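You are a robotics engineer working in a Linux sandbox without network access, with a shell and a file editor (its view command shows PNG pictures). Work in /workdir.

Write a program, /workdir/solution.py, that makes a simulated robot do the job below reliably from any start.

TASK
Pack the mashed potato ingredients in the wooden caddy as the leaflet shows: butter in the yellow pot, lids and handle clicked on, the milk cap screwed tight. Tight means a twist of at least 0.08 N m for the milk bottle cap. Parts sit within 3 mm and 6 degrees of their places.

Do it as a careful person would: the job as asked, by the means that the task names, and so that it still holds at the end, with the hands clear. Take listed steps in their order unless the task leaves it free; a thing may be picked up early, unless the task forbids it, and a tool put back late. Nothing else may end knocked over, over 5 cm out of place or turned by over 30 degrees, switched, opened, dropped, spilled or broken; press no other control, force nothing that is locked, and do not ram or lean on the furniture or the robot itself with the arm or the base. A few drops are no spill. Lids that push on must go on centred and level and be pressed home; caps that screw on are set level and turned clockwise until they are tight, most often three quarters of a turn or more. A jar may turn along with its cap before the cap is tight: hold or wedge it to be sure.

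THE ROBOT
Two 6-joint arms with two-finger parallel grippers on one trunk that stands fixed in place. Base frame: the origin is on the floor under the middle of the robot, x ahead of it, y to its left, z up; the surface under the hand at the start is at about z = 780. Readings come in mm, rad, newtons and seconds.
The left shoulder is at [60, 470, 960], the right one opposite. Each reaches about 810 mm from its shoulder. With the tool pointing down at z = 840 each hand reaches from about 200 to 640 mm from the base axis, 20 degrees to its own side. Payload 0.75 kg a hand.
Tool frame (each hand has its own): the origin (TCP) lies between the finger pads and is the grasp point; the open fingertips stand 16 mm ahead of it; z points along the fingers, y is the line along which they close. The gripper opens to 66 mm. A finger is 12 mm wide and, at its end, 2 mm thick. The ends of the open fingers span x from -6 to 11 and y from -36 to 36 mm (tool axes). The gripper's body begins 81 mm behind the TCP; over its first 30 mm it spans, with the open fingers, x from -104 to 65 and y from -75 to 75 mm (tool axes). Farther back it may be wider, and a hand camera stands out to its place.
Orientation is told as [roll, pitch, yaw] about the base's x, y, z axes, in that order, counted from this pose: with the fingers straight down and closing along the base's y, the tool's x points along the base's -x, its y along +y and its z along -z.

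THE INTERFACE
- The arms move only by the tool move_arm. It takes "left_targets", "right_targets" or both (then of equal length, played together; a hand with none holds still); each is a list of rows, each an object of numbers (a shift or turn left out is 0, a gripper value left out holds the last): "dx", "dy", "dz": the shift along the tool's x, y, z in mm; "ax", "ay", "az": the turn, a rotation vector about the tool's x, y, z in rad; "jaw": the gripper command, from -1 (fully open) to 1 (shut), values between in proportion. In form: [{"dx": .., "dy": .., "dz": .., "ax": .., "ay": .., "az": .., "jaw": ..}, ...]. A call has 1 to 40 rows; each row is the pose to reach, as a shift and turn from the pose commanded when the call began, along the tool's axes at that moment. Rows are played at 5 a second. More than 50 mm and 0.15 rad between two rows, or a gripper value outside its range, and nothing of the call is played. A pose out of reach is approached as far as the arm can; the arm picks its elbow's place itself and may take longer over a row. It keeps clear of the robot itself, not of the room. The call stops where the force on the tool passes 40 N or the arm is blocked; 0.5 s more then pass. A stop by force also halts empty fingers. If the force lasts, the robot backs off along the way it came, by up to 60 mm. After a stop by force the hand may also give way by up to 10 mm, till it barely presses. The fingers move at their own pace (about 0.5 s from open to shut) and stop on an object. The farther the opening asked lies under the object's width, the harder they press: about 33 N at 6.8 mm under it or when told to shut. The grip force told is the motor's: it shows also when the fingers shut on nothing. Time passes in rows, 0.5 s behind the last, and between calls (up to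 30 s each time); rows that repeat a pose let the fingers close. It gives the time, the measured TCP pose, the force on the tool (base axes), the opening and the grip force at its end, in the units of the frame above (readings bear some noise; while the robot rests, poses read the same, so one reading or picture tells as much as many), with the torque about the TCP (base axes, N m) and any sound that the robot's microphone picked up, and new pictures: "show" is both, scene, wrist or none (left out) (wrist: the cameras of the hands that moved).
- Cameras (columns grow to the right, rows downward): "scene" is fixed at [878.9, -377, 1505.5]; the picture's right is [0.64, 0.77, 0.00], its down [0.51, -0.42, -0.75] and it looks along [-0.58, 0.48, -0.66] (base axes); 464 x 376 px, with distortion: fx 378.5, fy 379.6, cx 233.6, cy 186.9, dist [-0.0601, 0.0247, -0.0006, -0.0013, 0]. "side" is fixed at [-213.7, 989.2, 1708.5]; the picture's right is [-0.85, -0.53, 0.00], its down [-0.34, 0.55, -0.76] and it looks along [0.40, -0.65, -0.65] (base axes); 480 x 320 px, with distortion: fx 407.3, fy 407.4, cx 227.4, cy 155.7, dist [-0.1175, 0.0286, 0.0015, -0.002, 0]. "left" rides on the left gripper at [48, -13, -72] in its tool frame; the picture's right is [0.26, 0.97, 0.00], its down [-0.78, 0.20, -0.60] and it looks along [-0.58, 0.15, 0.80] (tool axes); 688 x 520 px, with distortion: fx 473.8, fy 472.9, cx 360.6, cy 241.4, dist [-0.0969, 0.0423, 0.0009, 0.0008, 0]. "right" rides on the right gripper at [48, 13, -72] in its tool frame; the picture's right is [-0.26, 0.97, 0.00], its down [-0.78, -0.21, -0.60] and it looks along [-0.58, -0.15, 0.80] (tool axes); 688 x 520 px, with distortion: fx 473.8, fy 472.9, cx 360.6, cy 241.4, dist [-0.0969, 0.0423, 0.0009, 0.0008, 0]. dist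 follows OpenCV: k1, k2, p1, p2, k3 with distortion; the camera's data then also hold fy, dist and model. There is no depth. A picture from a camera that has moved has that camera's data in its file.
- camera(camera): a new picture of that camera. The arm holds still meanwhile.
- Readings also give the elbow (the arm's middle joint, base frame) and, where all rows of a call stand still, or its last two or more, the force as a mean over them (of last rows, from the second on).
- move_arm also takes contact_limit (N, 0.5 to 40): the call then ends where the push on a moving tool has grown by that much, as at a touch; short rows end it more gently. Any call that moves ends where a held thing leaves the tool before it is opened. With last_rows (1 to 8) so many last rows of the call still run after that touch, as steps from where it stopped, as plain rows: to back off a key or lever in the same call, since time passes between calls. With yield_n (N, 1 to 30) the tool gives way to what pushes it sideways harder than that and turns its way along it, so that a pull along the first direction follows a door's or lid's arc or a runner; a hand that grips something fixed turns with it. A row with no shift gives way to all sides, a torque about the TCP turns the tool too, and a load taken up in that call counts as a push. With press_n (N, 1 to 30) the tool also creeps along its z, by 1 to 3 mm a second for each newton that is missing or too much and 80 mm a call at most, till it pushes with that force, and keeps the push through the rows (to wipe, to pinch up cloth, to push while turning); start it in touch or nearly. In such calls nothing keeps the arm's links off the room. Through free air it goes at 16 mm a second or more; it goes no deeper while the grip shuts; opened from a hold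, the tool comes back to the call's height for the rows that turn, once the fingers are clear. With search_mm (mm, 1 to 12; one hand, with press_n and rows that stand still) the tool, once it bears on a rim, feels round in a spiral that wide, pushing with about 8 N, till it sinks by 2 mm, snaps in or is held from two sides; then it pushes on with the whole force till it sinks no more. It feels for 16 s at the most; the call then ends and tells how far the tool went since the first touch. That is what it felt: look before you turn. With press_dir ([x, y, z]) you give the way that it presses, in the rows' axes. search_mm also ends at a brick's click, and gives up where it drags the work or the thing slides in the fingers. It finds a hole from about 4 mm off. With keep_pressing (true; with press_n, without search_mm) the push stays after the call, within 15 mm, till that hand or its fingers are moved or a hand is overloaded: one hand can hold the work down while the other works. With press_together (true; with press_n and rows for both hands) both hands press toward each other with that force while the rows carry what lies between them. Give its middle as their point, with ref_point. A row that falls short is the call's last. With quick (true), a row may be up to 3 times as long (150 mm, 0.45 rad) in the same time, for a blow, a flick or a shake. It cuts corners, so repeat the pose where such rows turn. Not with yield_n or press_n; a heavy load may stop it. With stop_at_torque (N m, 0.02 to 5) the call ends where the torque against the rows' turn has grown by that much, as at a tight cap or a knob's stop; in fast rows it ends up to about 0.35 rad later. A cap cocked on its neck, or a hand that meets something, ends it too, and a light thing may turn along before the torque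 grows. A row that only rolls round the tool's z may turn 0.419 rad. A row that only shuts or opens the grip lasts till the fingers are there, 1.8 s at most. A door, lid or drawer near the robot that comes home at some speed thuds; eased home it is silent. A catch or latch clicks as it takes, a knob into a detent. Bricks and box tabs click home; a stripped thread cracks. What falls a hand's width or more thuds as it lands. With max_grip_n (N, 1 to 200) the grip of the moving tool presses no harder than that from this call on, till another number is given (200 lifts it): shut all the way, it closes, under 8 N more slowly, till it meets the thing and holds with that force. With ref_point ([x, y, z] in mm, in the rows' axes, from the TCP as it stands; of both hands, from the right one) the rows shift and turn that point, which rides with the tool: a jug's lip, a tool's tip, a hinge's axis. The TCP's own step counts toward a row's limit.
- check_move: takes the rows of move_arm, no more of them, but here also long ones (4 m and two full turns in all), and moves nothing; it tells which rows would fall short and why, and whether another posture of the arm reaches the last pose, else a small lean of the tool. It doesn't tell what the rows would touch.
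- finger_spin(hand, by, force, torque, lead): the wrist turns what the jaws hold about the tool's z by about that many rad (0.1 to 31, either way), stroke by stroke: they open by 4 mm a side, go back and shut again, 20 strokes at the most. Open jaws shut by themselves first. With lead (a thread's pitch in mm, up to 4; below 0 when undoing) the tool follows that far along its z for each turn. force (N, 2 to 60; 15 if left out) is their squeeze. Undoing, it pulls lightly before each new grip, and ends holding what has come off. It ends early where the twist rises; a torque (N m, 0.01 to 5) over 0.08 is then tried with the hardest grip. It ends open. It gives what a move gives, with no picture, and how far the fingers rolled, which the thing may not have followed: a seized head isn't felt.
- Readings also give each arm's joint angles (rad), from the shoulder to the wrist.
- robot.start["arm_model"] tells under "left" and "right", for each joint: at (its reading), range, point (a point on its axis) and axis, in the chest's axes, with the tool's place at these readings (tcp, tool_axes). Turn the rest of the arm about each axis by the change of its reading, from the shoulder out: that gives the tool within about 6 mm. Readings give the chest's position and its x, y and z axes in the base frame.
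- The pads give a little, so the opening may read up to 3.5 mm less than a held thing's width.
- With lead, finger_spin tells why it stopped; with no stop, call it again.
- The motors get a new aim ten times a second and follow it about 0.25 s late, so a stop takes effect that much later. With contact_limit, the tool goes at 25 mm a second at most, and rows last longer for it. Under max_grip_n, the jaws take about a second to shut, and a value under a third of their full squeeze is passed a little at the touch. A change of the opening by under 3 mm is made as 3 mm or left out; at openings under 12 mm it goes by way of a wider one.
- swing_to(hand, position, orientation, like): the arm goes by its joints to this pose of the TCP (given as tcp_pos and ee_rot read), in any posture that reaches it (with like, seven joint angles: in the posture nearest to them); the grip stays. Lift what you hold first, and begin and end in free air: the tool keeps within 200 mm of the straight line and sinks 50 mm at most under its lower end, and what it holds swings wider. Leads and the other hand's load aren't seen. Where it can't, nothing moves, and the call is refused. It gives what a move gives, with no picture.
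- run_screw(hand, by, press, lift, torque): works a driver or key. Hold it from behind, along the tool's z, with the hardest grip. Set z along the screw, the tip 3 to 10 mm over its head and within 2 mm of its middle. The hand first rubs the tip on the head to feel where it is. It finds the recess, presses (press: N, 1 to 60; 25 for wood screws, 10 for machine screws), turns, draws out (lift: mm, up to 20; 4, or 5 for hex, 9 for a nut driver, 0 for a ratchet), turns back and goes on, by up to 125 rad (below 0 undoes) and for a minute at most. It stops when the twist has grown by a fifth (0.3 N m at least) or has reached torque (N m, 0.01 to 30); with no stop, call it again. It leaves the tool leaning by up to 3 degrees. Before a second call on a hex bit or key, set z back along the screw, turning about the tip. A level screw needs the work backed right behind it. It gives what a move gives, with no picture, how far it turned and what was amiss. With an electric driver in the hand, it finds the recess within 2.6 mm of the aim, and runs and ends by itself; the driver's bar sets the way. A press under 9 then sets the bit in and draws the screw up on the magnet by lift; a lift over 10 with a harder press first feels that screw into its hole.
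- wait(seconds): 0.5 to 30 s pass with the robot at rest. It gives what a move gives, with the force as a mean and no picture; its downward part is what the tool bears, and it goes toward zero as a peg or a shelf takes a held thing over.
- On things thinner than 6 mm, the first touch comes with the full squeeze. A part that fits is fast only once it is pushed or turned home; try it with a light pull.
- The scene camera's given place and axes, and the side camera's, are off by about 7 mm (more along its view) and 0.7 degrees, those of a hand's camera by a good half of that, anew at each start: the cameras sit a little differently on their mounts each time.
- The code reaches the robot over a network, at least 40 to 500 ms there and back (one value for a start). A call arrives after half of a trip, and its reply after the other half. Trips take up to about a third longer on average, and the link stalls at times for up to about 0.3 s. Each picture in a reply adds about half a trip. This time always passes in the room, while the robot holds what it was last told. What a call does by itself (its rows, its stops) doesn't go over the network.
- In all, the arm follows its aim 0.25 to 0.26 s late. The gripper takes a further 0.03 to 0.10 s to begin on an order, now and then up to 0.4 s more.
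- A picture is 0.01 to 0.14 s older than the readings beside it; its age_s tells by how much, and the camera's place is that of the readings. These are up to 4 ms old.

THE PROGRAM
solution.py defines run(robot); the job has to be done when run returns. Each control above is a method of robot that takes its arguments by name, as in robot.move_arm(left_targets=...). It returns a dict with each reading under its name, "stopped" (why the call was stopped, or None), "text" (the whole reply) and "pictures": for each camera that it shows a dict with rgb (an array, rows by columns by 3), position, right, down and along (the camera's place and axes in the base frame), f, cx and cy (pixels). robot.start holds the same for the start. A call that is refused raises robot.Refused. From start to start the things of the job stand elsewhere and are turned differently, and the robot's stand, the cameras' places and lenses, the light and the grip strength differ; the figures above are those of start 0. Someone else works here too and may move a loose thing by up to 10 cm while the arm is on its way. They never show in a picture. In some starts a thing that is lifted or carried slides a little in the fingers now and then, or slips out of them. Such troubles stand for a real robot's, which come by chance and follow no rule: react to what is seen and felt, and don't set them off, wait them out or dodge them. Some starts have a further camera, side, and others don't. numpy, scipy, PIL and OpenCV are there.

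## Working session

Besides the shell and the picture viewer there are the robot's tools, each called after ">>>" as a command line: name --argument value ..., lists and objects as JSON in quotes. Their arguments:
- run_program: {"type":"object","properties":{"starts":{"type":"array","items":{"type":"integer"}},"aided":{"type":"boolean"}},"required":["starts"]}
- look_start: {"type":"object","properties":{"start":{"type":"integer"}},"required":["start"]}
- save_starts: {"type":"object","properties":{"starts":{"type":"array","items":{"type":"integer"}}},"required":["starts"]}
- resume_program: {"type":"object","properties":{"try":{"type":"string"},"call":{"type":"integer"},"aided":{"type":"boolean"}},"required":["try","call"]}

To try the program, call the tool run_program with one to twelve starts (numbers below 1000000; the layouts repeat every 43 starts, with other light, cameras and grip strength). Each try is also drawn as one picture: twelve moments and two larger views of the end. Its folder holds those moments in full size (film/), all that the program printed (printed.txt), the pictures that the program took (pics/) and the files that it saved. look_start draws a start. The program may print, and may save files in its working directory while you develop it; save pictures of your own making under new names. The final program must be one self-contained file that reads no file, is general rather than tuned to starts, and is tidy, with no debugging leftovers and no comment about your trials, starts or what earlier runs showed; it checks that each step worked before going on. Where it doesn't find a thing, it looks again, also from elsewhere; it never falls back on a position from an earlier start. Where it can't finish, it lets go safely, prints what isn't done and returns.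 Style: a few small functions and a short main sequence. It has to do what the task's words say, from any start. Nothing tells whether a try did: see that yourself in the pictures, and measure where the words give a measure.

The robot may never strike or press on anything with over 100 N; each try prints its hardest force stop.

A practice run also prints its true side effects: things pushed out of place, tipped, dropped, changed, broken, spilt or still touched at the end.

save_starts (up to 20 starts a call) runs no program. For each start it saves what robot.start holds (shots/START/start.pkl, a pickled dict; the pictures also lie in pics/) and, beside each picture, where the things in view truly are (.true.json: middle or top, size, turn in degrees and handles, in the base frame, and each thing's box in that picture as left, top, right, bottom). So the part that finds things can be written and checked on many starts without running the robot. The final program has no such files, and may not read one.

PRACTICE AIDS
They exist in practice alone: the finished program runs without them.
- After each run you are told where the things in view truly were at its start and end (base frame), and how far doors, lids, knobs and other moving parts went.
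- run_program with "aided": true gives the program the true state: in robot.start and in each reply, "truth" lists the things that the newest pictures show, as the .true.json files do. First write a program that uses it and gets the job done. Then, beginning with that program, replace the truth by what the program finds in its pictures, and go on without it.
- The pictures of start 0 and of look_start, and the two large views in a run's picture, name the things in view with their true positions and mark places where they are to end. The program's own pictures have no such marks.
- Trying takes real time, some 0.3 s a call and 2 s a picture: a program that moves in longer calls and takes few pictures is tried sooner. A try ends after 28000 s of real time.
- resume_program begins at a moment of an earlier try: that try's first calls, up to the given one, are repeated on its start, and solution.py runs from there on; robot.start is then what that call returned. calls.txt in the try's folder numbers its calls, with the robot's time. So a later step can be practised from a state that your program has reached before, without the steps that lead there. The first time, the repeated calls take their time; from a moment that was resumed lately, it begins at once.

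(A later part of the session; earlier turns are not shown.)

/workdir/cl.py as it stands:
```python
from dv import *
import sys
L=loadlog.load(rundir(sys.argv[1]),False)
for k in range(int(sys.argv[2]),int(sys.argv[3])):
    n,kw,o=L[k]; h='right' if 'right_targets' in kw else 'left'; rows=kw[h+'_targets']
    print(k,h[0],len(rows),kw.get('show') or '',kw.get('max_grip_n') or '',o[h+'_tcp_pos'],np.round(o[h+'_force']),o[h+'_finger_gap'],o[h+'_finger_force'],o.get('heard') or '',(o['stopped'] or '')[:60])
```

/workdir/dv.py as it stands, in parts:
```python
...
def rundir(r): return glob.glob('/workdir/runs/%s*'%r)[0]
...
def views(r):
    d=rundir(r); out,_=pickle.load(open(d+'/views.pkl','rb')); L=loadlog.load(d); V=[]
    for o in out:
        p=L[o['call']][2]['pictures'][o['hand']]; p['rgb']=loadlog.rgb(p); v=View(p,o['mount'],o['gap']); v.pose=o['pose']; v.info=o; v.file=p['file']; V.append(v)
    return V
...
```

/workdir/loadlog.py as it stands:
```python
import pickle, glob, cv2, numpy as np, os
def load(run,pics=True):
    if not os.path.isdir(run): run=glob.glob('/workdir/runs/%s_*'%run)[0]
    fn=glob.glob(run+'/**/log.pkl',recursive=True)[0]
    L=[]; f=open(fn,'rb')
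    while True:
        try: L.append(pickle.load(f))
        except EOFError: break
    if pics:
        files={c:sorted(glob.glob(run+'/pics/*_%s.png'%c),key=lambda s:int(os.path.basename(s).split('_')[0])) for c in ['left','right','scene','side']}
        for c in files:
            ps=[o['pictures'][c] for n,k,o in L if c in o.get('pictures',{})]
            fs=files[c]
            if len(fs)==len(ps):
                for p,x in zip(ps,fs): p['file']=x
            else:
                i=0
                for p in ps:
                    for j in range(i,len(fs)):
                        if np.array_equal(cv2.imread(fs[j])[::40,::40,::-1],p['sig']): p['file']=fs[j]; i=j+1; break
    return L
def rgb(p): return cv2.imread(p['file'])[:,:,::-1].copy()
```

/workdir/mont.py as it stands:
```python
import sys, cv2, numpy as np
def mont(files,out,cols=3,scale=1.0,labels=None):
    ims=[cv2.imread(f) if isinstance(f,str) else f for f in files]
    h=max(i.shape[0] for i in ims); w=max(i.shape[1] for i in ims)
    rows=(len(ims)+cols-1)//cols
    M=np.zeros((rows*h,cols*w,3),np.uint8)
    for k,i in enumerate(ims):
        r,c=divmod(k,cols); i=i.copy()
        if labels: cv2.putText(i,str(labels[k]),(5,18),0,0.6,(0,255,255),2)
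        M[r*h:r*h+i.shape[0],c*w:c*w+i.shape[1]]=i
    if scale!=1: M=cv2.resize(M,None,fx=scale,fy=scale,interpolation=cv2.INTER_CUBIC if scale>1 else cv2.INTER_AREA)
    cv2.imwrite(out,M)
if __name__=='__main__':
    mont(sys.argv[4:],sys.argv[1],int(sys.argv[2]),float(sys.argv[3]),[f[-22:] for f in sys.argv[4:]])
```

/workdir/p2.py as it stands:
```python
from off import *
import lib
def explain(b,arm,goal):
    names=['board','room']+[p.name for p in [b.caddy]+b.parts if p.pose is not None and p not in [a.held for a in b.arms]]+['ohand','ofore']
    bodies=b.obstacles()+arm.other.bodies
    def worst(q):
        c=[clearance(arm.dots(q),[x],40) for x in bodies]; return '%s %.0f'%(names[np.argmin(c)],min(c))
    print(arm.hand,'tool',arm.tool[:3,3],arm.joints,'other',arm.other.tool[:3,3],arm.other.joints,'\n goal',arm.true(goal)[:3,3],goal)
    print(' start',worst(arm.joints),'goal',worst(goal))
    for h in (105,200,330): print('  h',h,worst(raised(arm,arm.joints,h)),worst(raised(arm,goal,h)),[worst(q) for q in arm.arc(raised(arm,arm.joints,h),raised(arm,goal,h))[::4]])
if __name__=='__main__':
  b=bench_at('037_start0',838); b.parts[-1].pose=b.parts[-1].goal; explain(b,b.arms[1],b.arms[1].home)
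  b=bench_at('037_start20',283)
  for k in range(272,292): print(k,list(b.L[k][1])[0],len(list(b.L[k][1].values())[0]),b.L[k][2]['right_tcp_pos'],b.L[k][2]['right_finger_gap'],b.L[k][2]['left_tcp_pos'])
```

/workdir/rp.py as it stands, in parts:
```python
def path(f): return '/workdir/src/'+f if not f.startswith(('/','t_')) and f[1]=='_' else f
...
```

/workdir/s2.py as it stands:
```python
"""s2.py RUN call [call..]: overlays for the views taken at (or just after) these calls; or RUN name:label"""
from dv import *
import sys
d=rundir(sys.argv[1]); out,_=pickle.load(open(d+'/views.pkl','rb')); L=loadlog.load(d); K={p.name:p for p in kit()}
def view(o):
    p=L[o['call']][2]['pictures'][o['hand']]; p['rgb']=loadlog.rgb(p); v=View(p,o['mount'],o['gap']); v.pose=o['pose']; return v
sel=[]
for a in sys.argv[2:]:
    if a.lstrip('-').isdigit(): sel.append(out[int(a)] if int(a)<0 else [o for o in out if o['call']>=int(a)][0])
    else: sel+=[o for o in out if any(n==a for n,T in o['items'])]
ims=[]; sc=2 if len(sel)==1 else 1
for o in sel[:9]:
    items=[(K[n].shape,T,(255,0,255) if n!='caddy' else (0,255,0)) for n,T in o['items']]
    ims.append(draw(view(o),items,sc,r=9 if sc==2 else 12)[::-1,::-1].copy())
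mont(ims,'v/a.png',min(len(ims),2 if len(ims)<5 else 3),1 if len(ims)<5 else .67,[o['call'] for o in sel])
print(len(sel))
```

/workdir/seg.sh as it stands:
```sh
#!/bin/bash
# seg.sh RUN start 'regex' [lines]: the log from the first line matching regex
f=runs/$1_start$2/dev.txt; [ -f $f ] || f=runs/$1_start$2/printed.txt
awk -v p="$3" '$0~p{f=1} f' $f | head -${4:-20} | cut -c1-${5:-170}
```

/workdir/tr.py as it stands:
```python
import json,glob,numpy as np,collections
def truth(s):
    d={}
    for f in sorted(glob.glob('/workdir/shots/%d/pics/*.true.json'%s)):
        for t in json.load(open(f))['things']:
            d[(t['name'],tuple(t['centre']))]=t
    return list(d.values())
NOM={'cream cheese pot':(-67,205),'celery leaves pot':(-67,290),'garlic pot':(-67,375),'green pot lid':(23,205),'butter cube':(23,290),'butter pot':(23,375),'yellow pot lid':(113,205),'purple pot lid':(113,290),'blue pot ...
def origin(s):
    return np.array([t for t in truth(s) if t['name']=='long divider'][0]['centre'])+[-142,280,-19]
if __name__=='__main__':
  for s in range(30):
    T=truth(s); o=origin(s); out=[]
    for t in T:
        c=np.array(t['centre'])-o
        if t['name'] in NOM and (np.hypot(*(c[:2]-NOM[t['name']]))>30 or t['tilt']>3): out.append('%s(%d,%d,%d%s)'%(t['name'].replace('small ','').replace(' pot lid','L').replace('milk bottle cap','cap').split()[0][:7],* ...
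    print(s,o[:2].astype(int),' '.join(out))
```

View /workdir/v/a.png

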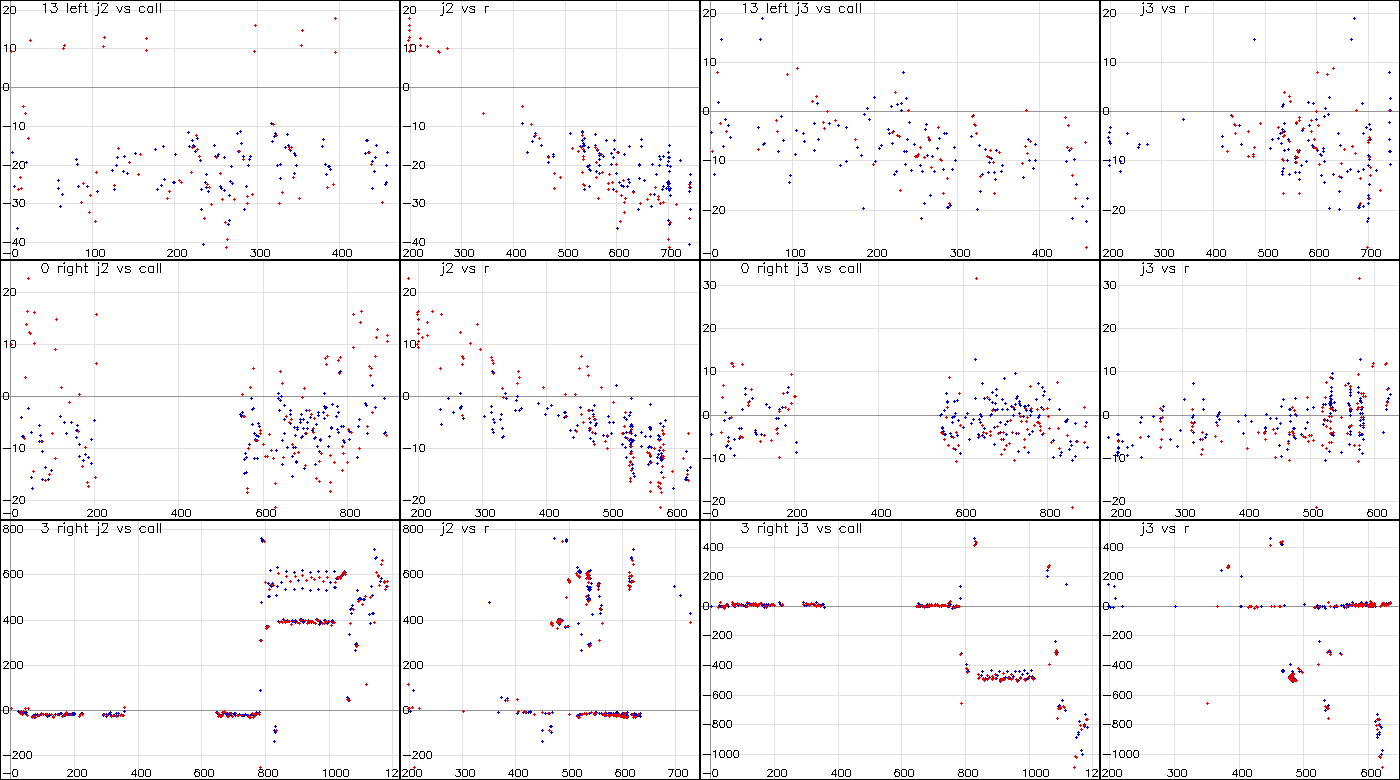

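```bash
cd /workdir; cat > sl4.py <<'E'
import pickle,numpy as np
np.set_printoptions(suppress=True,precision=2,linewidth=170)
D=pickle.load(open('sl2.pkl','rb'))
for j in range(6):
  A=[];y=[];short=[]
  for s in D:
    for h in ('left','right'):
        M=[m for m in D[s] if m['h']==h]
        for i in range(4,len(M)):
            W=M[i-3:i+1]
            if not all(m['ok'] and abs(m['F'][2])<4 and m['seg']==W[0]['seg'] for m in W): continue
            o=[(m['Q'][-1]-m['q'])[j]*1000 for m in W]; w=[np.sign(np.round((m['Q'][-2]-m['Q'][-1])[j]*1000,1)) for m in W]
            if np.abs([(m['Q'][-1]-m['q'])*1000 for m in W]).max()>70: continue
            m=W[-1]; dq=np.abs(m['q']-W[0]['q']).max()
            if w[3]==0 or w[2]==0: continue
            sq=np.sin(m['q'][1]); want=abs(m['Q'][-1]-m['c0'])[j]*1000; creep=(m['q0']-W[2]['q'])[j]*1000
            A.append([o[1]-o[2],o[0]-o[2],w[3],w[2],w[1],w[3]*sq,w[2]*sq,(m['r']-W[2]['r'])/100,w[3]*np.exp(-want/5),creep]); y.append(o[3]-o[2]); short.append(dq<0.15)
  A=np.array(A);y=np.array(y);short=np.array(short)
  for name,S in (('short',short),('long',~short)):
    x=np.linalg.lstsq(A[S],y[S],rcond=None)[0]; r=y[S]-A[S]@x
    print('j%d'%(j+1),name,S.sum(),'now %.2f -> %.2f'%(y[S].std(),r.std()),x)
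E
python3 sl4.py
```

```text
j1 short 1259 now 3.94 -> 1.67 [-0.01  0.53 -0.12  0.63 -0.12  0.86 -0.63  3.1  -0.46 -0.34]
j1 long 2179 now 8.51 -> 6.45 [ 0.05  0.34 -5.33 -3.92  0.02  4.47  5.16  1.04  3.26  0.09]
j2 short 1303 now 5.56 -> 3.88 [ 0.26  0.19 -5.83  1.77 -0.64  9.82 -2.3  -1.42 -1.89 -0.23]
j2 long 2217 now 10.65 -> 5.13 [ 0.12  0.08 -5.28  1.93  0.35  7.28 -3.51 -5.51  0.2  -0.61]
j3 short 1305 now 5.87 -> 4.87 [ 0.22  0.27  2.98 -1.14 -0.5  -3.52  1.76  3.54 -1.44 -0.47]
j3 long 2217 now 7.79 -> 6.33 [ 0.25  0.2   1.35 -1.26 -0.15 -2.06  1.12  2.45 -1.72 -0.23]
j4 short 1285 now 4.65 -> 3.14 [ 0.23  0.43 -0.43  1.68 -0.18 -0.23 -1.77 -2.76  0.44 -0.12]
j4 long 2205 now 9.03 -> 8.54 [-0.01  0.21  0.15  0.55 -0.27 -1.33  0.   -0.74  0.5  -0.41]
j5 short 1297 now 5.17 -> 4.18 [ 0.31  0.29  0.78 -0.16 -0.06 -0.96  0.29 -0.96 -0.55 -0.32]
j5 long 2217 now 6.01 -> 4.65 [ 0.3   0.21 -0.33  0.58 -0.04  0.42 -0.3  -1.98 -1.62 -0.21]
j6 short 1297 now 6.32 -> 4.16 [ 0.28  0.45 -0.65  1.46 -0.19  0.75 -1.11  3.52 -0.62 -0.22]
j6 long 2211 now 9.75 -> 8.41 [ 0.11  0.29  1.66 -1.97  0.77 -4.75  2.47  1.11  1.12 -0.31]
```

```bash
cd /workdir; python3 - <<'E'
import sys; sys.path.insert(0,'/workdir')
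from dv import *
D=pickle.load(open('sl2.pkl','rb'))
for s in D:
  L=None
  for h in('left','right'):
    M=[m for m in D[s] if m['h']==h]; p=np.zeros(6)
    for m in M:
        o=(m['Q'][-1]-m['q'])*1000
        if np.abs(o).max()>80:
            L=L or loadlog.load(rundir('040_start%d'%s),False)
            r=L[m['k']][2]
            print(s,h,m['k'],len(m['Q']),o.round(),m['q'].round(2),m['Q'][-1].round(2),[l for l in r['text'].split('\n') if not l.startswith(('left_', 'right_', 'left joints', 'right joints', 'time', 'chest', 'truth'))]); break
E
```

```text
0 right 809 7 [ 2. 83. 24.  3. -3. -2.] [ 1.15  0.9   0.89 -0.03  1.35 -0.22] [ 1.16  0.98  0.92 -0.03  1.35 -0.22] ['heard: snap']
3 right 208 20 [  8. -37.  94.   8. -49.  -6.] [ 0.86  1.39  0.13 -0.32  1.72  0.8 ] [ 0.87  1.35  0.23 -0.31  1.68  0.79] []
9 left 887 38 [  11.    5.    6.  184.    8. -179.] [-0.74  0.56  1.51  0.37  0.02  0.71] [-0.73  0.57  1.51  0.56  0.03  0.53] []
9 right 78 27 [ -32. -113.   94.  -65.   38. -183.] [ 0.   -0.18  1.56  0.14  2.19  0.19] [-0.03 -0.3   1.66  0.07  2.23  0.01] ['right hand out of reach, approached as far as the arm can: row 22 (row 22: joint 5 at its end (1 is at the shoulder); short by 9.0 mm and 0.017 rad)']
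13 left 462 7 [ -2.  97.  11. -13.  34.   3.] [-0.92  1.12  0.65 -0.11  0.67  0.1 ] [-0.93  1.22  0.66 -0.12  0.71  0.11] []
16 left 351 7 [-1. 82. 14.  1. 23. -6.] [-0.87  1.14  0.62  0.07  0.84 -0.2 ] [-0.87  1.22  0.63  0.07  0.87 -0.21] ['heard: snap']
18 left 875 7 [  0.  90.  36. -23.  10. -18.] [-0.93  0.59  1.34  0.66  0.57  0.31] [-0.93  0.68  1.38  0.64  0.58  0.29] ['heard: snap']
```

```bash
cd /workdir; ./seg.sh 040 9 '^handle' 110 | grep -v '^    press' | cut -c1-150; echo; ./seg.sh 040 3 '^handle' 40 | cut -c1-150
```

```text
handle left True cost 2.47 tilt 53 t2249 call 822
    spot handle q0.71 n150 [-7.0 4.2 1.1 0.0 0.3 0.1]
    grip [-0.9 -0.4 0.2 0.0 -0.3 0.4] F [-2.2 1.1 0.4] gap 18.5 
    track caddy q0.69 n497 [0.3 0.8 0.3 0.1 -0.3 0.0]
    track caddy q0.60 n379 [0.3 -0.3 -0.5 -0.1 0.2 -0.1]
    held handle q0.51 n549 [0.1 -6.2 1.6 -2.3 0.3 -3.4]
    held handle q0.54 n544 [5.2 -0.8 0.6 -1.4 -1.2 -2.3]
    held handle q0.56 n549 [-3.3 -13.8 1.6 -2.4 1.9 -3.6]
   ends [ -0.2 -10.6  39.3] [ 0.  -2.6 46.4]
    track caddy q0.62 n355 [0.5 0.7 0.3 0.2 0.0 -0.0]
    track caddy q0.65 n384 [-0.9 0.4 1.2 0.0 -0.2 0.2]
    held handle q0.54 n518 [2.5 7.3 0.5 2.5 -0.9 2.3]
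    held handle q0.49 n521 [-3.9 2.2 1.5 1.6 0.9 0.6]
    held handle q0.39 n498 [-9.5 2.1 1.7 1.7 2.5 2.3]
   ends [ 6.7 -1.  20. ] [ 6.9 -8.6 24. ]
    track caddy q0.67 n377 [-0.2 0.6 -0.2 0.0 -0.0 0.1]
    track caddy q0.60 n363 [1.2 -1.2 -1.1 -0.1 0.2 -0.2]
    held handle q0.54 n509 [4.6 3.7 -0.9 1.7 -1.1 1.9]
    held handle q0.54 n510 [4.7 4.0 -0.6 1.9 -1.2 1.9]
    held handle q0.42 n485 [-2.2 -3.1 -1.2 -1.0 0.3 -0.1]
   ends [ 7.  -1.2 20.8] [ 7.3 -9.9 27.5]
    track caddy q0.61 n425 [-1.1 -1.2 0.1 -0.2 0.1 -0.0]
    track caddy q0.70 n400 [-0.0 1.5 -0.2 0.3 -0.4 0.1]
    held handle q0.51 n539 [-4.7 7.0 0.3 2.7 0.8 3.1]
    held handle q0.52 n541 [-5.0 7.1 0.3 2.8 0.8 3.1]
    held handle q0.47 n544 [-8.7 3.3 1.8 1.6 1.7 1.9]
   ends [ 6.9  7.6 24.7] [ 7.4 -7.2 29.2]
    track caddy q0.65 n423 [0.5 -0.5 0.6 -0.0 0.1 -0.0]
    track caddy q0.62 n443 [0.1 -0.8 -0.3 -0.2 0.2 -0.0]
    held handle q0.49 n532 [-0.2 5.8 1.0 2.9 0.4 3.2]
    held handle q0.50 n530 [-2.1 1.5 1.6 2.0 1.1 2.9]
    held handle q0.42 n529 [-5.2 -1.7 3.9 0.9 1.3 1.7]
    track caddy q0.67 n361 [-0.2 0.7 0.6 0.2 -0.1 -0.1]
    track caddy q0.61 n453 [0.1 -0.8 -0.6 -0.2 0.2 -0.0]
    held handle q0.54 n537 [1.0 6.4 1.2 3.3 -0.1 3.2]
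    held handle q0.54 n536 [1.2 6.5 1.5 3.5 -0.3 3.2]
    held handle q0.37 n538 [0.4 3.8 2.0 -1.5 -0.6 -1.8]
   ends [ 6.6  7.4 26.9] [ 7.  -6.  27.9]
    track caddy q0.64 n381 [0.9 1.0 0.6 0.1 -0.2 -0.0]
    track caddy q0.68 n358 [-1.4 0.0 -0.1 0.1 -0.0 0.1]
    held handle q0.54 n507 [-2.3 -3.8 -0.3 -1.1 0.7 -0.3]
    held handle q0.58 n496 [-7.0 -8.8 -0.2 -1.1 3.0 -0.3]
    held handle q0.54 n507 [-2.3 -3.8 -0.3 -1.1 0.7 -0.3]
   ends [-1.2 14.  24.3] [-0.9  1.5 28.8]
    track caddy q0.67 n374 [0.2 -0.2 0.0 -0.1 -0.0 0.0]
    track caddy q0.63 n446 [-0.2 -0.9 -0.4 -0.2 0.1 -0.1]
    held handle q0.56 n542 [2.9 0.2 -0.0 1.0 -1.0 1.7]
    held handle q0.56 n542 [1.6 -0.9 0.5 0.8 -0.8 1.1]
    held handle q0.43 n545 [-2.4 3.4 0.5 -1.1 0.4 -1.1]
   ends [-1.6  2.  23.1] [-1.4 -2.6 33.8]
    track caddy q0.66 n374 [1.4 1.5 -0.1 0.1 -0.1 -0.0]
    track caddy q0.68 n368 [-1.4 0.3 0.3 0.2 -0.1 0.1]
    held handle q0.65 n523 [5.7 6.8 -1.0 2.3 -2.2 3.4]
    held handle q0.59 n519 [7.9 10.4 -1.3 2.4 -2.8 3.6]
    held handle q0.43 n509 [-6.8 1.4 1.0 -1.0 1.8 -0.4]
   ends [ 3.5 -2.1 25.9] [  3.8 -11.1  31.9]
    track caddy q0.65 n440 [0.6 -0.2 -0.5 -0.1 0.0 -0.1]
    track caddy q0.65 n375 [0.9 0.6 0.6 -0.1 0.0 -0.1]
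    held handle q0.58 n484 [3.7 4.4 0.8 1.5 -1.2 1.2]
    held handle q0.54 n485 [2.5 4.6 -0.4 1.3 0.6 0.9]
    held handle q0.49 n472 [-3.2 1.8 2.1 -1.0 1.1 -1.4]
   ends [ 1.3  0.1 24.4] [ 1.4 -2.3 33.6]
    track caddy q0.66 n368 [-0.2 -0.2 -0.3 0.0 0.0 0.0]
    track caddy q0.70 n365 [-1.1 0.1 0.0 0.1 -0.0 0.1]
    held handle q0.59 n513 [0.9 -0.8 -0.3 -0.2 -0.4 -0.6]
    held handle q0.59 n518 [1.1 -0.8 -0.1 -0.2 -0.6 -0.7]
    held handle q0.41 n476 [-4.6 -4.7 -3.6 -2.5 1.3 -2.1]
   ends [ 2.7 -1.1 25.3] [ 2.9 -4.2 34. ]
    track caddy q0.64 n432 [-0.1 -0.8 -0.4 -0.0 -0.0 -0.0]
    track caddy q0.60 n453 [0.6 0.3 -0.1 -0.2 0.2 -0.1]
    held handle q0.57 n499 [-0.1 -7.1 -0.5 -2.3 0.3 -0.9]
    held handle q0.57 n499 [-0.4 -7.1 -0.5 -2.3 0.5 -0.9]
    held handle q0.42 n503 [3.1 -4.6 -3.0 -1.4 0.1 0.3]
   ends [-2.4  1.3  4.7] [-1.6  3.1 25. ]
    track caddy q0.63 n446 [-0.3 0.4 0.1 0.0 -0.0 -0.1]
    track caddy q0.69 n466 [-0.3 0.4 -0.4 0.2 -0.2 0.1]
    held handle q0.54 n445 [-1.7 -4.1 -1.4 -1.3 0.4 -0.4]
    held handle q0.54 n446 [-1.9 -4.2 -1.5 -1.3 0.5 -0.4]
    held handle q0.45 n420 [-18.2 -8.0 -0.4 -2.2 6.9 -2.6]
   ends [-0.4  0.9  5.1] [-0.4  1.2  8. ]
    track caddy q0.69 n482 [-0.3 -0.1 0.2 -0.0 0.0 0.0]
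    track caddy q0.62 n461 [0.6 -0.3 0.4 -0.1 0.1 -0.1]
    held handle q0.55 n419 [-1.0 0.2 0.6 0.0 0.7 -0.1]
    held handle q0.51 n419 [-5.0 -2.0 2.0 -1.1 1.7 -1.1]
    held handle q0.47 n406 [-5.9 -13.1 3.5 -2.3 1.8 -2.8]
   ends [-0.1  0.6  1.5] [-0.1  0.9  1.3]
    track caddy q0.16 n233 [6.4 3.1 -0.3 0.4 -0.1 0.4]
    track caddy q0.20 n215 [8.6 8.3 -1.4 0.4 0.1 -0.5]
    track caddy q0.13 n74 [16.1 -240.0 -1.6 0.3 0.0 10.5]
    track caddy q0.14 n275 [-0.3 0.6 -1.0 0.3 0.0 -1.5]
    track caddy q0.16 n166 [-6.3 -13.6 -1.2 0.4 -0.1 -0.5]
    track caddy q0.14 n261 [-0.6 -0.5 0.6 0.4 0.0 -0.3]
    track caddy q0.20 n297 [16.3 -8.0 1.3 0.3 -0.1 -1.5]
    track caddy q0.25 n173 [18.5 221.3 1.7 0.2 -0.1 12.2]
    track caddy q0.13 n237 [-2.6 -1.0 -1.0 0.3 -0.0 -0.3]
    track caddy q0.16 n332 [15.7 -5.7 0.3 0.3 -0.0 -0.6]
    track caddy q0.25 n178 [40.6 192.0 1.6 0.2 -0.1 10.1]
Trying again: the yellow lid is not seen in its place
    track caddy q0.15 n539 [3.6 3.9 -0.9 0.3 -0.1 -0.6]
    track caddy q0.17 n505 [13.4 12.1 -1.5 0.4 -0.0 -0.2]
    track caddy q0.79 n25 [-95.8 -267.9 -0.1 0.4 0.0 15.6]
    seek yellow lid 0.26 [-5.7 37.5 6.0 0.2]
    seek yellow lid 0.10 [140.1 86.9 -0.3 0.1]
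    seek yellow lid 0.14 [132.5 -246.0 -0.3 0.1]
Trying again: the yellow lid is not to be seen
    track caddy q0.16 n538 [5.7 4.9 -0.5 0.4 -0.0 -0.1]

handle right True cost 2.62 tilt 53 t2941 call 1132
    spot handle q0.77 n160 [-0.5 -5.9 0.6 0.3 -0.5 0.8]
    grip [-1.0 -1.2 -0.8 -0.1 -0.5 0.1] F [0.7 -0.1 0.7] gap 18.4 
    track caddy q0.75 n436 [-0.8 -0.4 -0.4 0.3 -0.1 0.0]
    track caddy q0.71 n471 [0.2 1.0 -0.2 0.1 -0.0 0.2]
    held handle q0.56 n543 [-0.8 2.9 -1.2 1.5 0.6 1.2]
    held handle q0.56 n542 [-0.9 3.3 -1.2 1.6 0.7 1.2]
    held handle q0.42 n541 [14.8 -12.7 2.8 -2.5 -6.6 -2.4]
   ends [-3.3  5.5 41.1] [-3.2  1.5 47.7]
    track caddy q0.71 n372 [-0.2 -0.6 -0.0 -0.1 0.2 -0.1]
    track caddy q0.77 n369 [-0.1 -0.9 0.5 -0.0 -0.3 -0.1]
    held handle q0.57 n537 [2.8 -3.1 0.6 -2.3 -1.6 -1.9]
    held handle q0.49 n514 [-3.6 -1.7 -2.8 -1.0 2.8 0.1]
    held handle q0.37 n520 [-6.4 -18.3 -0.3 -3.5 2.5 -3.3]
   ends [ 1.9 -0.2 20.1] [ 2.   5.8 25.4]
    track caddy q0.76 n364 [0.2 -0.0 0.0 -0.1 -0.0 0.1]
    track caddy q0.72 n363 [0.3 1.0 -0.7 0.1 0.2 0.0]
    held handle q0.47 n537 [2.8 -0.8 -1.3 0.0 -0.4 -0.3]
    held handle q0.54 n539 [6.4 -4.5 -2.0 -0.9 -1.5 -1.3]
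    held handle q0.41 n506 [2.0 4.6 -1.3 2.1 -1.1 0.0]
   ends [ 6.   0.6 15.3] [ 6.3  6.7 26.4]
    track caddy q0.78 n309 [0.5 -0.2 -0.4 -0.0 -0.1 0.1]
    track caddy q0.76 n405 [-0.9 -0.1 0.7 0.1 0.0 -0.2]
    held handle q0.53 n456 [2.0 -3.0 -1.6 -1.2 -0.6 -2.5]
    held handle q0.54 n453 [2.7 -3.4 -1.8 -1.1 -0.9 -2.5]
    held handle q0.43 n456 [5.6 -6.0 -7.0 -2.7 -0.7 -3.8]
   ends [-0.7 -8.4  7.2] [-0.5  1.3 12.9]
    track caddy q0.73 n468 [0.2 0.9 0.2 0.0 -0.0 0.1]
    track caddy q0.73 n471 [0.1 -0.2 -0.0 0.0 -0.0 0.0]
    held handle q0.57 n535 [1.3 -1.2 1.8 0.2 -1.1 0.2]
    held handle q0.58 n537 [2.0 -1.9 1.9 -0.0 -1.4 0.0]
    held handle q0.58 n504 [-9.7 3.2 -0.4 0.3 4.2 0.1]
   ends [ 3.  -2.2 33.7] [ 3.3  8.7 29.7]
    track caddy q0.68 n376 [0.3 -0.4 -0.1 -0.2 0.1 -0.1]
    track caddy q0.76 n389 [-0.9 -0.4 -0.1 0.2 -0.1 -0.1]
    held handle q0.56 n554 [2.8 -3.7 -0.5 -1.6 -0.8 -1.2]
    held handle q0.56 n553 [3.1 -3.8 -0.5 -1.6 -1.0 -1.2]
    held handle q0.47 n551 [6.4 -3.5 -2.6 -0.5 -1.3 0.1]
   ends [ 5.2  2.5 18.5] [ 5.3  6.5 25.3]
    track caddy q0.75 n404 [0.0 0.2 0.3 -0.1 -0.0 0.1]
```

```bash
cd /workdir; python3 - <<'E'
import sys; sys.path.insert(0,'/workdir')
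from dv import *
out,_=pickle.load(open(rundir('040_start9')+'/views.pkl','rb'))
print([(o['call'],o['hand'][0],len(o['items'])) for o in out if 820<o['call']<945])
E
python3 s2.py 040_start9 836 839 843 845
```

```text
[(822, 'r', 2), (827, 'l', 1), (841, 'r', 4), (843, 'r', 4), (847, 'r', 4), (849, 'r', 4), (853, 'r', 4), (855, 'r', 4), (859, 'r', 4), (861, 'r', 4), (865, 'r', 4), (867, 'r', 4), (869, 'r', 4), (871, 'r', 4), (874, 'r', 4), (876, 'r', 4), (881, 'r', 4), (883, 'r', 4), (889, 'r', 4), (891, 'r', 4), (897, 'r', 4), (899, 'r', 4), (901, 'r', 4), (903, 'r', 4), (909, 'r', 4), (911, 'r', 4), (915, 'r', 4), (917, 'r', 4), (921, 'r', 4), (923, 'r', 4), (942, 'l', 3), (944, 'l', 2)]
4
```

View /workdir/v/a.png

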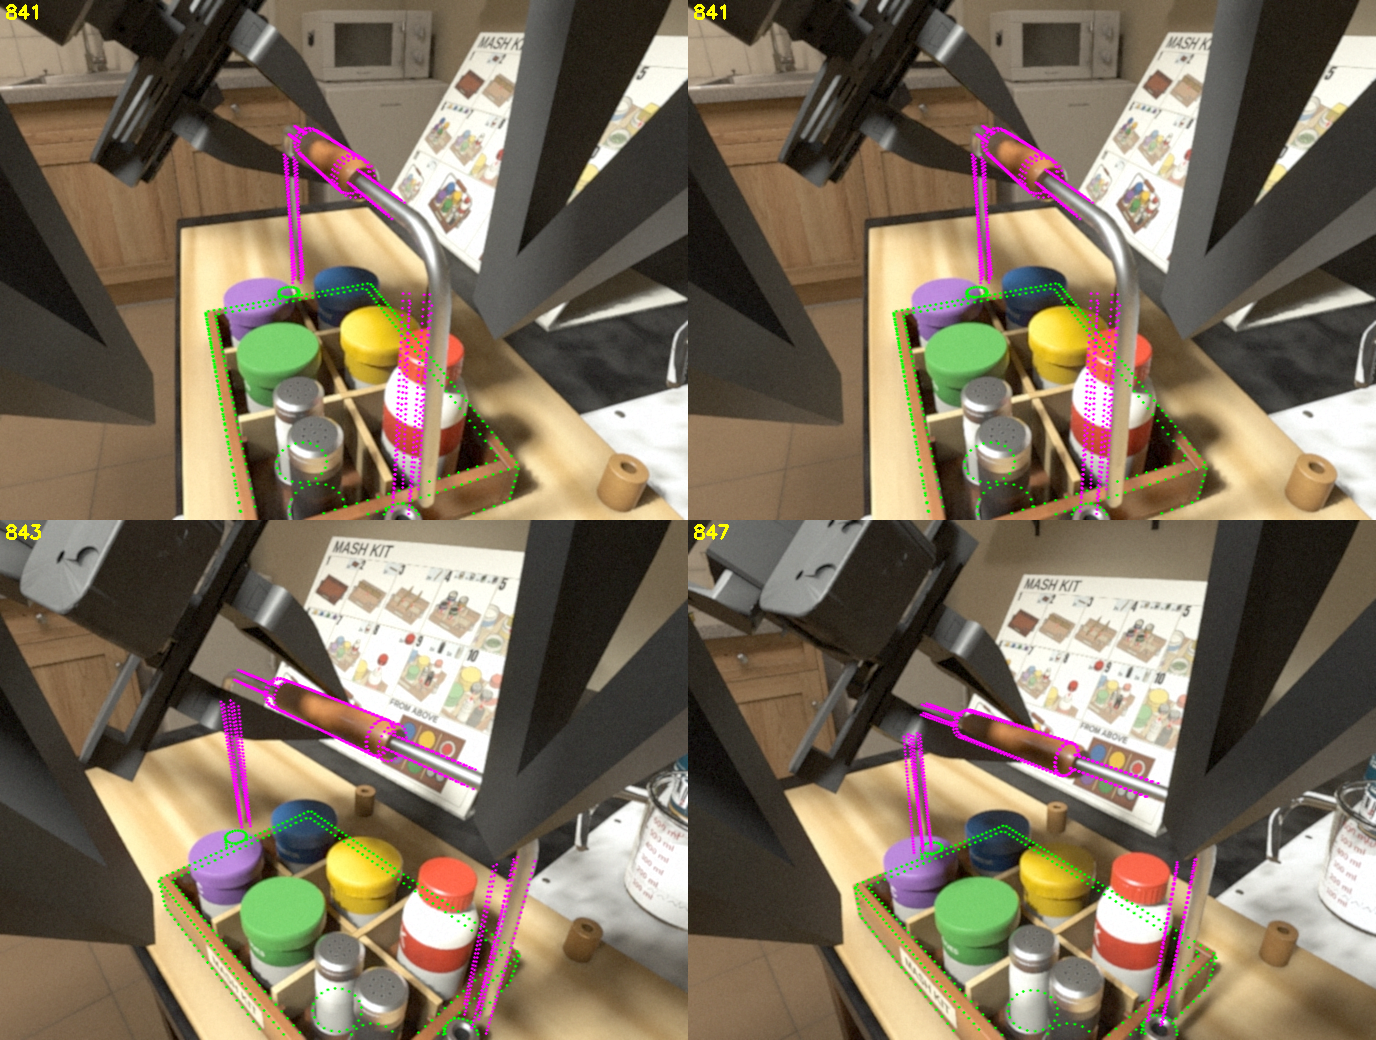

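```bash
cd /workdir; cat off.py p3.py; python3 s2.py 040_start9 827 921 923 942
```

```text
"""offline bench at a given call of a run (parts from the last checkpoint before it)"""
from dv import *
import re
def bench_at(r,call):
    d=rundir(r); L=loadlog.load(d,False)
    f=max((f for f in glob.glob(d+'/ck_*') if int(re.findall(r'(\d+)\.pkl',f)[0])<=call),key=lambda f:int(re.findall(r'(\d+)\.pkl',f)[0]))
    st=pickle.load(open(f,'rb'))
    class R: start=st['start']; Refused=Exception
    b=Bench(R)
    for p,T in zip(b.parts,st['parts']): p.pose=T
    for a,dd in zip(b.arms,st['arms']):
        vars(a).update(dd); a.held=None; a.read(L[call][2]); a.view.mount=a.mount
    b.caddy.pose,packed,_=st['extra']
    for p,k in zip(b.parts,packed): p.packed=k
    b.views=pickle.load(open(d+'/views.pkl','rb'))[0]; b.L=L
    return b
from p2 import *
import time
def held_at(r,call,name):
    b=bench_at(r,call); p=[p for p in b.parts if p.name==name][0]
    o=[o for o in b.views if o['call']<=call and any(n==name for n,T in o['items']) and not o['held']][-1]
    a=b.arms[o['hand']=='right']; k=[k for k in range(o['call'],call+1) if 'max_grip_n' in b.L[k][1]][0]
    a.read(b.L[k][2]); a.grasp=inverse(a.tool)@o['items'][-1][1]; a.read(b.L[call][2]); a.held=p
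    return b,a,p
def show(b,arm,q):
    t=time.time(); w=route(b,arm,q); print(arm.hand,arm.true(q)[:3,3],'route',w and len(w),'%.1fs'%(time.time()-t))
    if not w: raise Trouble()
if __name__=='__main__':
  b=bench_at('037_start0',838); b.parts[-1].pose=b.parts[-1].goal; show(b,b.arms[1],b.arms[1].home)
  L=bench_at('037_start9',340).L
  for k in range(327,340): print(k,list(L[k][1])[0],len(list(L[k][1].values())[0]),L[k][2]['left_tcp_pos'],L[k][2]['left_finger_gap'])
4
```

View /workdir/v/a.png

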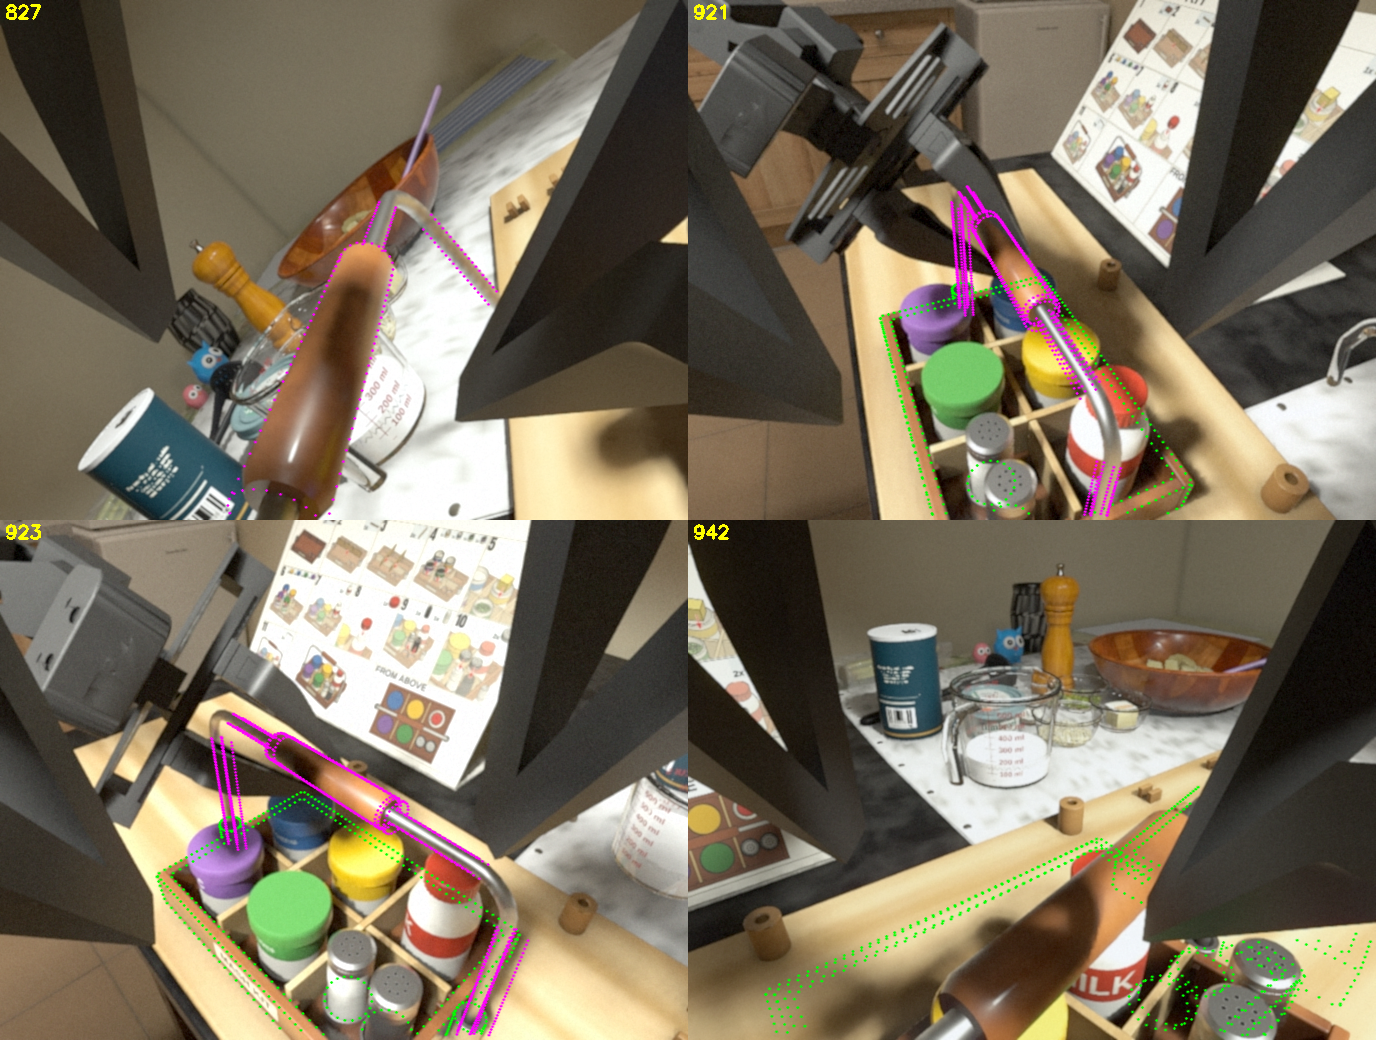

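```bash
cd /workdir; python3 cl.py 040_start9 923 943; echo; python3 cl.py 040_start18 860 880
```

```text
923 r 1 wrist  [399.0, -72.3, 1052.4] [ 1.  1. -1.] 65.5 0.2  
924 r 24   [257.0, -473.6, 1113.0] [ 0. -1.  1.] 65.5 0.1  
925 l 7   [505.1, 62.6, 947.5] [-0. -1. 12.] 18.5 33.3  
926 l 2   [505.2, 62.5, 947.9] [ 2. -2. -0.] 18.5 32.6  
927 l 7   [505.5, 62.4, 947.3] [-3.  1. 17.] 18.5 32.9  
928 l 3   [505.5, 62.3, 948.0] [ 1. -2. -1.] 18.5 33.3  
929 l 7   [505.8, 62.2, 947.1] [-0.  0. 23.] 18.5 32.5  
930 l 3   [505.7, 62.0, 947.7] [ 2. -2. -0.] 18.5 32.8  
931 l 3   [505.7, 62.2, 947.8] [ 2. -2. -0.] 26.5 0.1  
932 l 11   [490.1, 80.4, 967.1] [ 0.  0. -0.] 26.5 0.1  
933 l 3   [490.0, 80.1, 967.4] [1. 0. 1.] 65.5 0.1  
934 l 3   [489.7, 80.3, 967.0] [1. 0. 0.] 4.6 0.2  
935 l 7   [501.6, 61.6, 974.9] [-0. -1. -0.] 4.6 0.0  
936 l 9   [501.6, 61.2, 968.4] [ 0. -0.  2.] 4.1 0.2  
937 l 7   [501.4, 61.3, 965.4] [-2.  1. 24.] 1.9 0.1 snap 
938 l 3   [502.0, 61.4, 966.6] [ 2. -3.  2.] 4.3 0.0  
939 l 7   [500.0, 63.8, 967.6] [ 2. -3. -8.] 5.4 2.1  
940 l 3   [506.5, 66.4, 989.1] [ 4. -2.  0.] 65.3 0.1  
941 l 28   [460.1, 119.3, 980.5] [-0. -0. -1.] 66.0 0.1  
942 l 1 wrist  [460.5, 119.3, 980.7] [ 0. -1.  0.] 66.0 0.0  

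860 r 25   [256.1, -471.8, 1111.5] [-1.  0. -1.] 66.0 0.0  
861 l 7   [461.8, 46.8, 950.7] [ 0. -1. 16.] 18.5 32.7  
862 l 2   [461.8, 46.7, 951.0] [-1.  2.  1.] 18.5 33.1  
863 l 7   [461.6, 46.6, 950.4] [ 0. -1. 21.] 18.5 33.5  
864 l 2   [461.7, 46.6, 951.0] [1. 1. 1.] 18.5 32.6  
865 l 7   [461.3, 46.6, 950.3] [ 0. -0. 26.] 18.6 32.9  
866 l 3   [461.6, 46.5, 950.9] [1. 0. 1.] 18.5 33.2  
867 l 3   [461.0, 46.3, 950.7] [ 0.  0. -1.] 26.5 0.1  
868 l 11   [441.7, 55.6, 969.7] [ 1. -1.  0.] 26.5 0.1  
869 l 3   [442.0, 55.8, 970.0] [ 1. -2. -0.] 65.5 0.1  
870 l 3   [442.0, 55.7, 970.6] [ 1. -1.  0.] 5.0 0.1  
871 l 7   [456.0, 45.3, 981.1] [0. 1. 0.] 5.0 0.0  
872 l 10   [457.4, 45.5, 971.3] [-0.  0.  5.] 4.2 0.0  
873 l 7   [456.9, 45.1, 970.0] [-2.  3. 24.] 2.8 0.1  
874 l 3   [457.2, 45.2, 971.5] [-1.  2.  2.] 4.5 0.1  
875 l 7   [456.9, 45.1, 968.8] [-6.  6. 32.] 2.3 0.0 snap 
876 l 3   [457.6, 45.1, 970.6] [-3.  2.  4.] 4.8 0.0  
877 l 7   [456.5, 44.7, 988.1] [ 2. -2. -0.] 5.0 0.0  
878 l 3   [456.2, 44.8, 988.1] [-1.  0. -1.] 65.9 0.1  
879 l 25   [419.9, 60.1, 947.1] [-0.  1. -1.] 65.9 0.1  
```

```bash
cd /workdir
for s in 0 3 9 13 16 18 20 25; do echo == $s; awk '/^butter .* True/{f=1} /^yellow lid/{f=0} f' runs/040_start$s/printed.txt | grep -v 'track\|spot butter' | cut -c1-110; grep 'TRUE yellow pot' runs/040_start$s/printed.txt | tail -1; grep -n crack runs/040_start$s/printed.txt | head -2 | cut -c1-120; done
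```

```text
== 0
butter left True cost 0.03 tilt 0 t1171 call 398
    grip [-0.5 0.1 -0.5 0.1 0.0 -0.1] F [-0.7 0.7 -0.1] gap 24.0 
    held butter q0.79 n51 [0.1 -0.4 -0.7 0.8 -0.4 -0.1]
    spot yellow pot q0.85 n76 [-0.3 -0.4 -0.1 -0.0 0.0 0.0]
    at 46 [-0.2 -0.1 46.1 0.0 -0.0 0.0] F [-2.3 2.1 -1.4] gap 24.0 
    at 15 [0.3 -1.0 15.6 -0.2 -0.1 0.0] F [-1.0 0.9 -1.0] gap 24.0 
    off butter [-0.8 -1.9 0.4]
    TRUE butter [36.0 -1.6 22.0 47.0] tilt 0
    TRUE yellow pot [37.0 -0.6 6.0 62.0] tilt 0
== 3
butter left True cost 2.39 tilt 40 t1396 call 484
    grip [-0.1 0.6 0.0 -0.1 -0.2 -0.1] F [1.0 0.7 0.2] gap 24.0 
    held butter q0.78 n57 [-0.4 0.5 -0.2 0.4 0.2 -0.2]
    spot yellow pot q0.88 n38 [0.5 -0.2 0.5 0.0 -0.0 0.0]
    at 46 [0.6 -0.4 51.0 -0.4 -0.2 -0.0] F [-3.0 2.3 -1.0] gap 24.0 
    at 21 [-0.1 -0.8 20.5 -0.1 0.0 -0.0] F [0.0 0.4 0.6] gap 24.0 
    off butter [1.3 -0.5 0.6]
    TRUE butter [38.0 0.3 22.0 47.0] tilt 0
    TRUE yellow pot [39.0 0.3 6.0 62.0] tilt 0
== 9
butter left True cost 0.48 tilt 20 t1136 call 361
    grip [0.2 -0.4 -0.7 0.2 -0.0 -0.0] F [0.3 0.1 0.8] gap 24.1 
    held butter q0.80 n52 [1.4 -1.4 -1.4 0.4 0.3 0.3]
    spot yellow pot q0.80 n77 [0.1 0.2 -0.0 0.1 -0.1 -0.0]
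    at 46 [0.8 -0.2 48.4 -0.2 -0.1 0.0] F [-1.1 2.1 -0.3] gap 24.1 
    at 18 [-0.3 -0.1 19.4 0.0 0.1 -0.0] F [-0.5 -0.2 -1.3] gap 24.1 
    off butter [-2.4 3.3 0.6]
    TRUE butter [36.2 3.7 22.0 47.0] tilt 0
    TRUE yellow pot [38.0 0.7 6.0 62.0] tilt 0
== 13
butter right True cost 0.78 tilt 20 t1025 call 353
    grip [-1.9 0.3 -1.0 0.0 -0.3 0.1] F [1.4 3.8 0.0] gap 23.5 
    held butter q0.88 n51 [2.1 1.3 -0.7 -0.8 1.1 -0.0]
    spot yellow pot q0.80 n116 [-0.1 0.2 0.5 0.1 -0.1 0.0]
    at 46 [-0.7 0.0 45.0 -0.0 0.1 -0.0] F [0.2 -0.5 -0.4] gap 23.5 
    at 16 [-0.2 -0.7 16.9 -0.1 0.2 0.0] F [1.2 1.5 -0.1] gap 23.5 
    off butter [0.4 0.4 0.8]
    TRUE butter [39.1 1.6 22.0 47.0] tilt 0
    TRUE yellow pot [38.0 0.7 6.0 62.0] tilt 0
== 16
butter left True cost 1.49 tilt 35 t990 call 302
    grip [-0.7 0.1 0.5 0.3 -0.1 0.1] F [-1.6 0.7 -0.5] gap 24.1 
    held butter q0.79 n62 [-0.1 0.4 -0.6 1.1 0.0 -0.0]
    spot yellow pot q0.90 n63 [0.3 0.0 0.4 0.0 -0.0 0.0]
    at 46 [-0.9 -0.6 49.5 -0.2 0.1 -0.0] F [-3.9 4.2 -1.2] gap 24.1 
    at 21 [-0.7 0.3 20.4 0.1 0.3 -0.0] F [-3.9 4.3 -1.0] gap 24.1 
    off butter [0.1 -4.3 0.6]
    TRUE butter [36.9 -4.6 22.0 47.0] tilt 0
    TRUE yellow pot [39.0 -1.7 6.0 62.0] tilt 0
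131:    grip [-0.8 -0.9 -0.6 0.2 -0.1 -0.0] F [-0.2 -0.5 0.7] gap 43.2 heard: crack
== 18
butter left True cost 0.19 tilt 15 t964 call 339
    grip [-0.8 -0.4 -1.0 0.3 -0.1 0.3] F [-1.2 -0.3 -0.5] gap 23.9 
    held butter q0.87 n52 [1.0 -1.1 -1.2 -0.0 0.2 -0.1]
    spot yellow pot q0.76 n75 [0.2 0.4 0.1 -0.0 -0.0 -0.0]
    at 46 [0.3 -0.1 47.4 -0.1 -0.1 0.0] F [-0.9 1.6 -1.0] gap 23.9 
    at 15 [-0.3 0.6 16.5 0.2 0.2 0.0] F [0.4 -1.2 -0.1] gap 23.9 
    off butter [-2.3 4.8 1.2]
    TRUE butter [36.0 4.0 22.0 47.0] tilt 0
    TRUE yellow pot [37.0 0.0 6.0 62.0] tilt 0
== 20
butter left True cost 1.18 tilt 20 t1048 call 365
    grip [-0.1 0.5 0.7 -0.2 -0.2 -0.0] F [3.5 -2.2 1.6] gap 24.6 
    held butter q0.74 n62 [0.8 -1.1 -0.7 -0.5 -0.7 -0.2]
    spot yellow pot q0.78 n100 [-0.1 0.1 -0.6 0.1 0.0 -0.0]
    at 46 [0.1 0.8 46.1 0.1 0.1 0.0] F [0.9 -1.0 0.9] gap 24.6 
    at 18 [-0.1 -0.7 18.8 -0.0 -0.2 0.0] F [0.1 0.6 -0.6] gap 24.6 
    off butter [-0.6 3.0 0.2]
    TRUE butter [37.2 3.1 22.0 47.0] tilt 0
    TRUE yellow pot [39.2 2.0 6.0 62.0] tilt 0
== 25
butter left True cost 0.17 tilt 15 t1236 call 388
    grip [-1.3 0.1 -0.5 0.1 -0.2 -0.1] F [0.3 -0.3 -0.1] gap 23.8 
    held butter q0.93 n51 [1.0 -0.7 -1.6 2.4 1.7 0.1]
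    spot yellow pot q0.82 n86 [0.3 -0.2 -0.3 -0.2 -0.0 -0.0]
    at 46 [0.9 -0.5 46.2 -0.2 -0.2 -0.0] F [-2.5 2.1 -1.5] gap 23.8 
    at 16 [0.4 0.2 17.3 0.1 0.2 0.0] F [0.0 0.2 0.0] gap 23.8 
    off butter [-2.0 2.6 0.3]
    TRUE butter [36.0 2.4 22.0 47.0] tilt 0
    TRUE yellow pot [36.0 0.4 6.0 62.0] tilt 0
175:    grip [-0.9 -0.3 -0.2 0.2 -0.1 -0.3] F [0.2 0.8 0.5] gap 43.4 heard: crack
```

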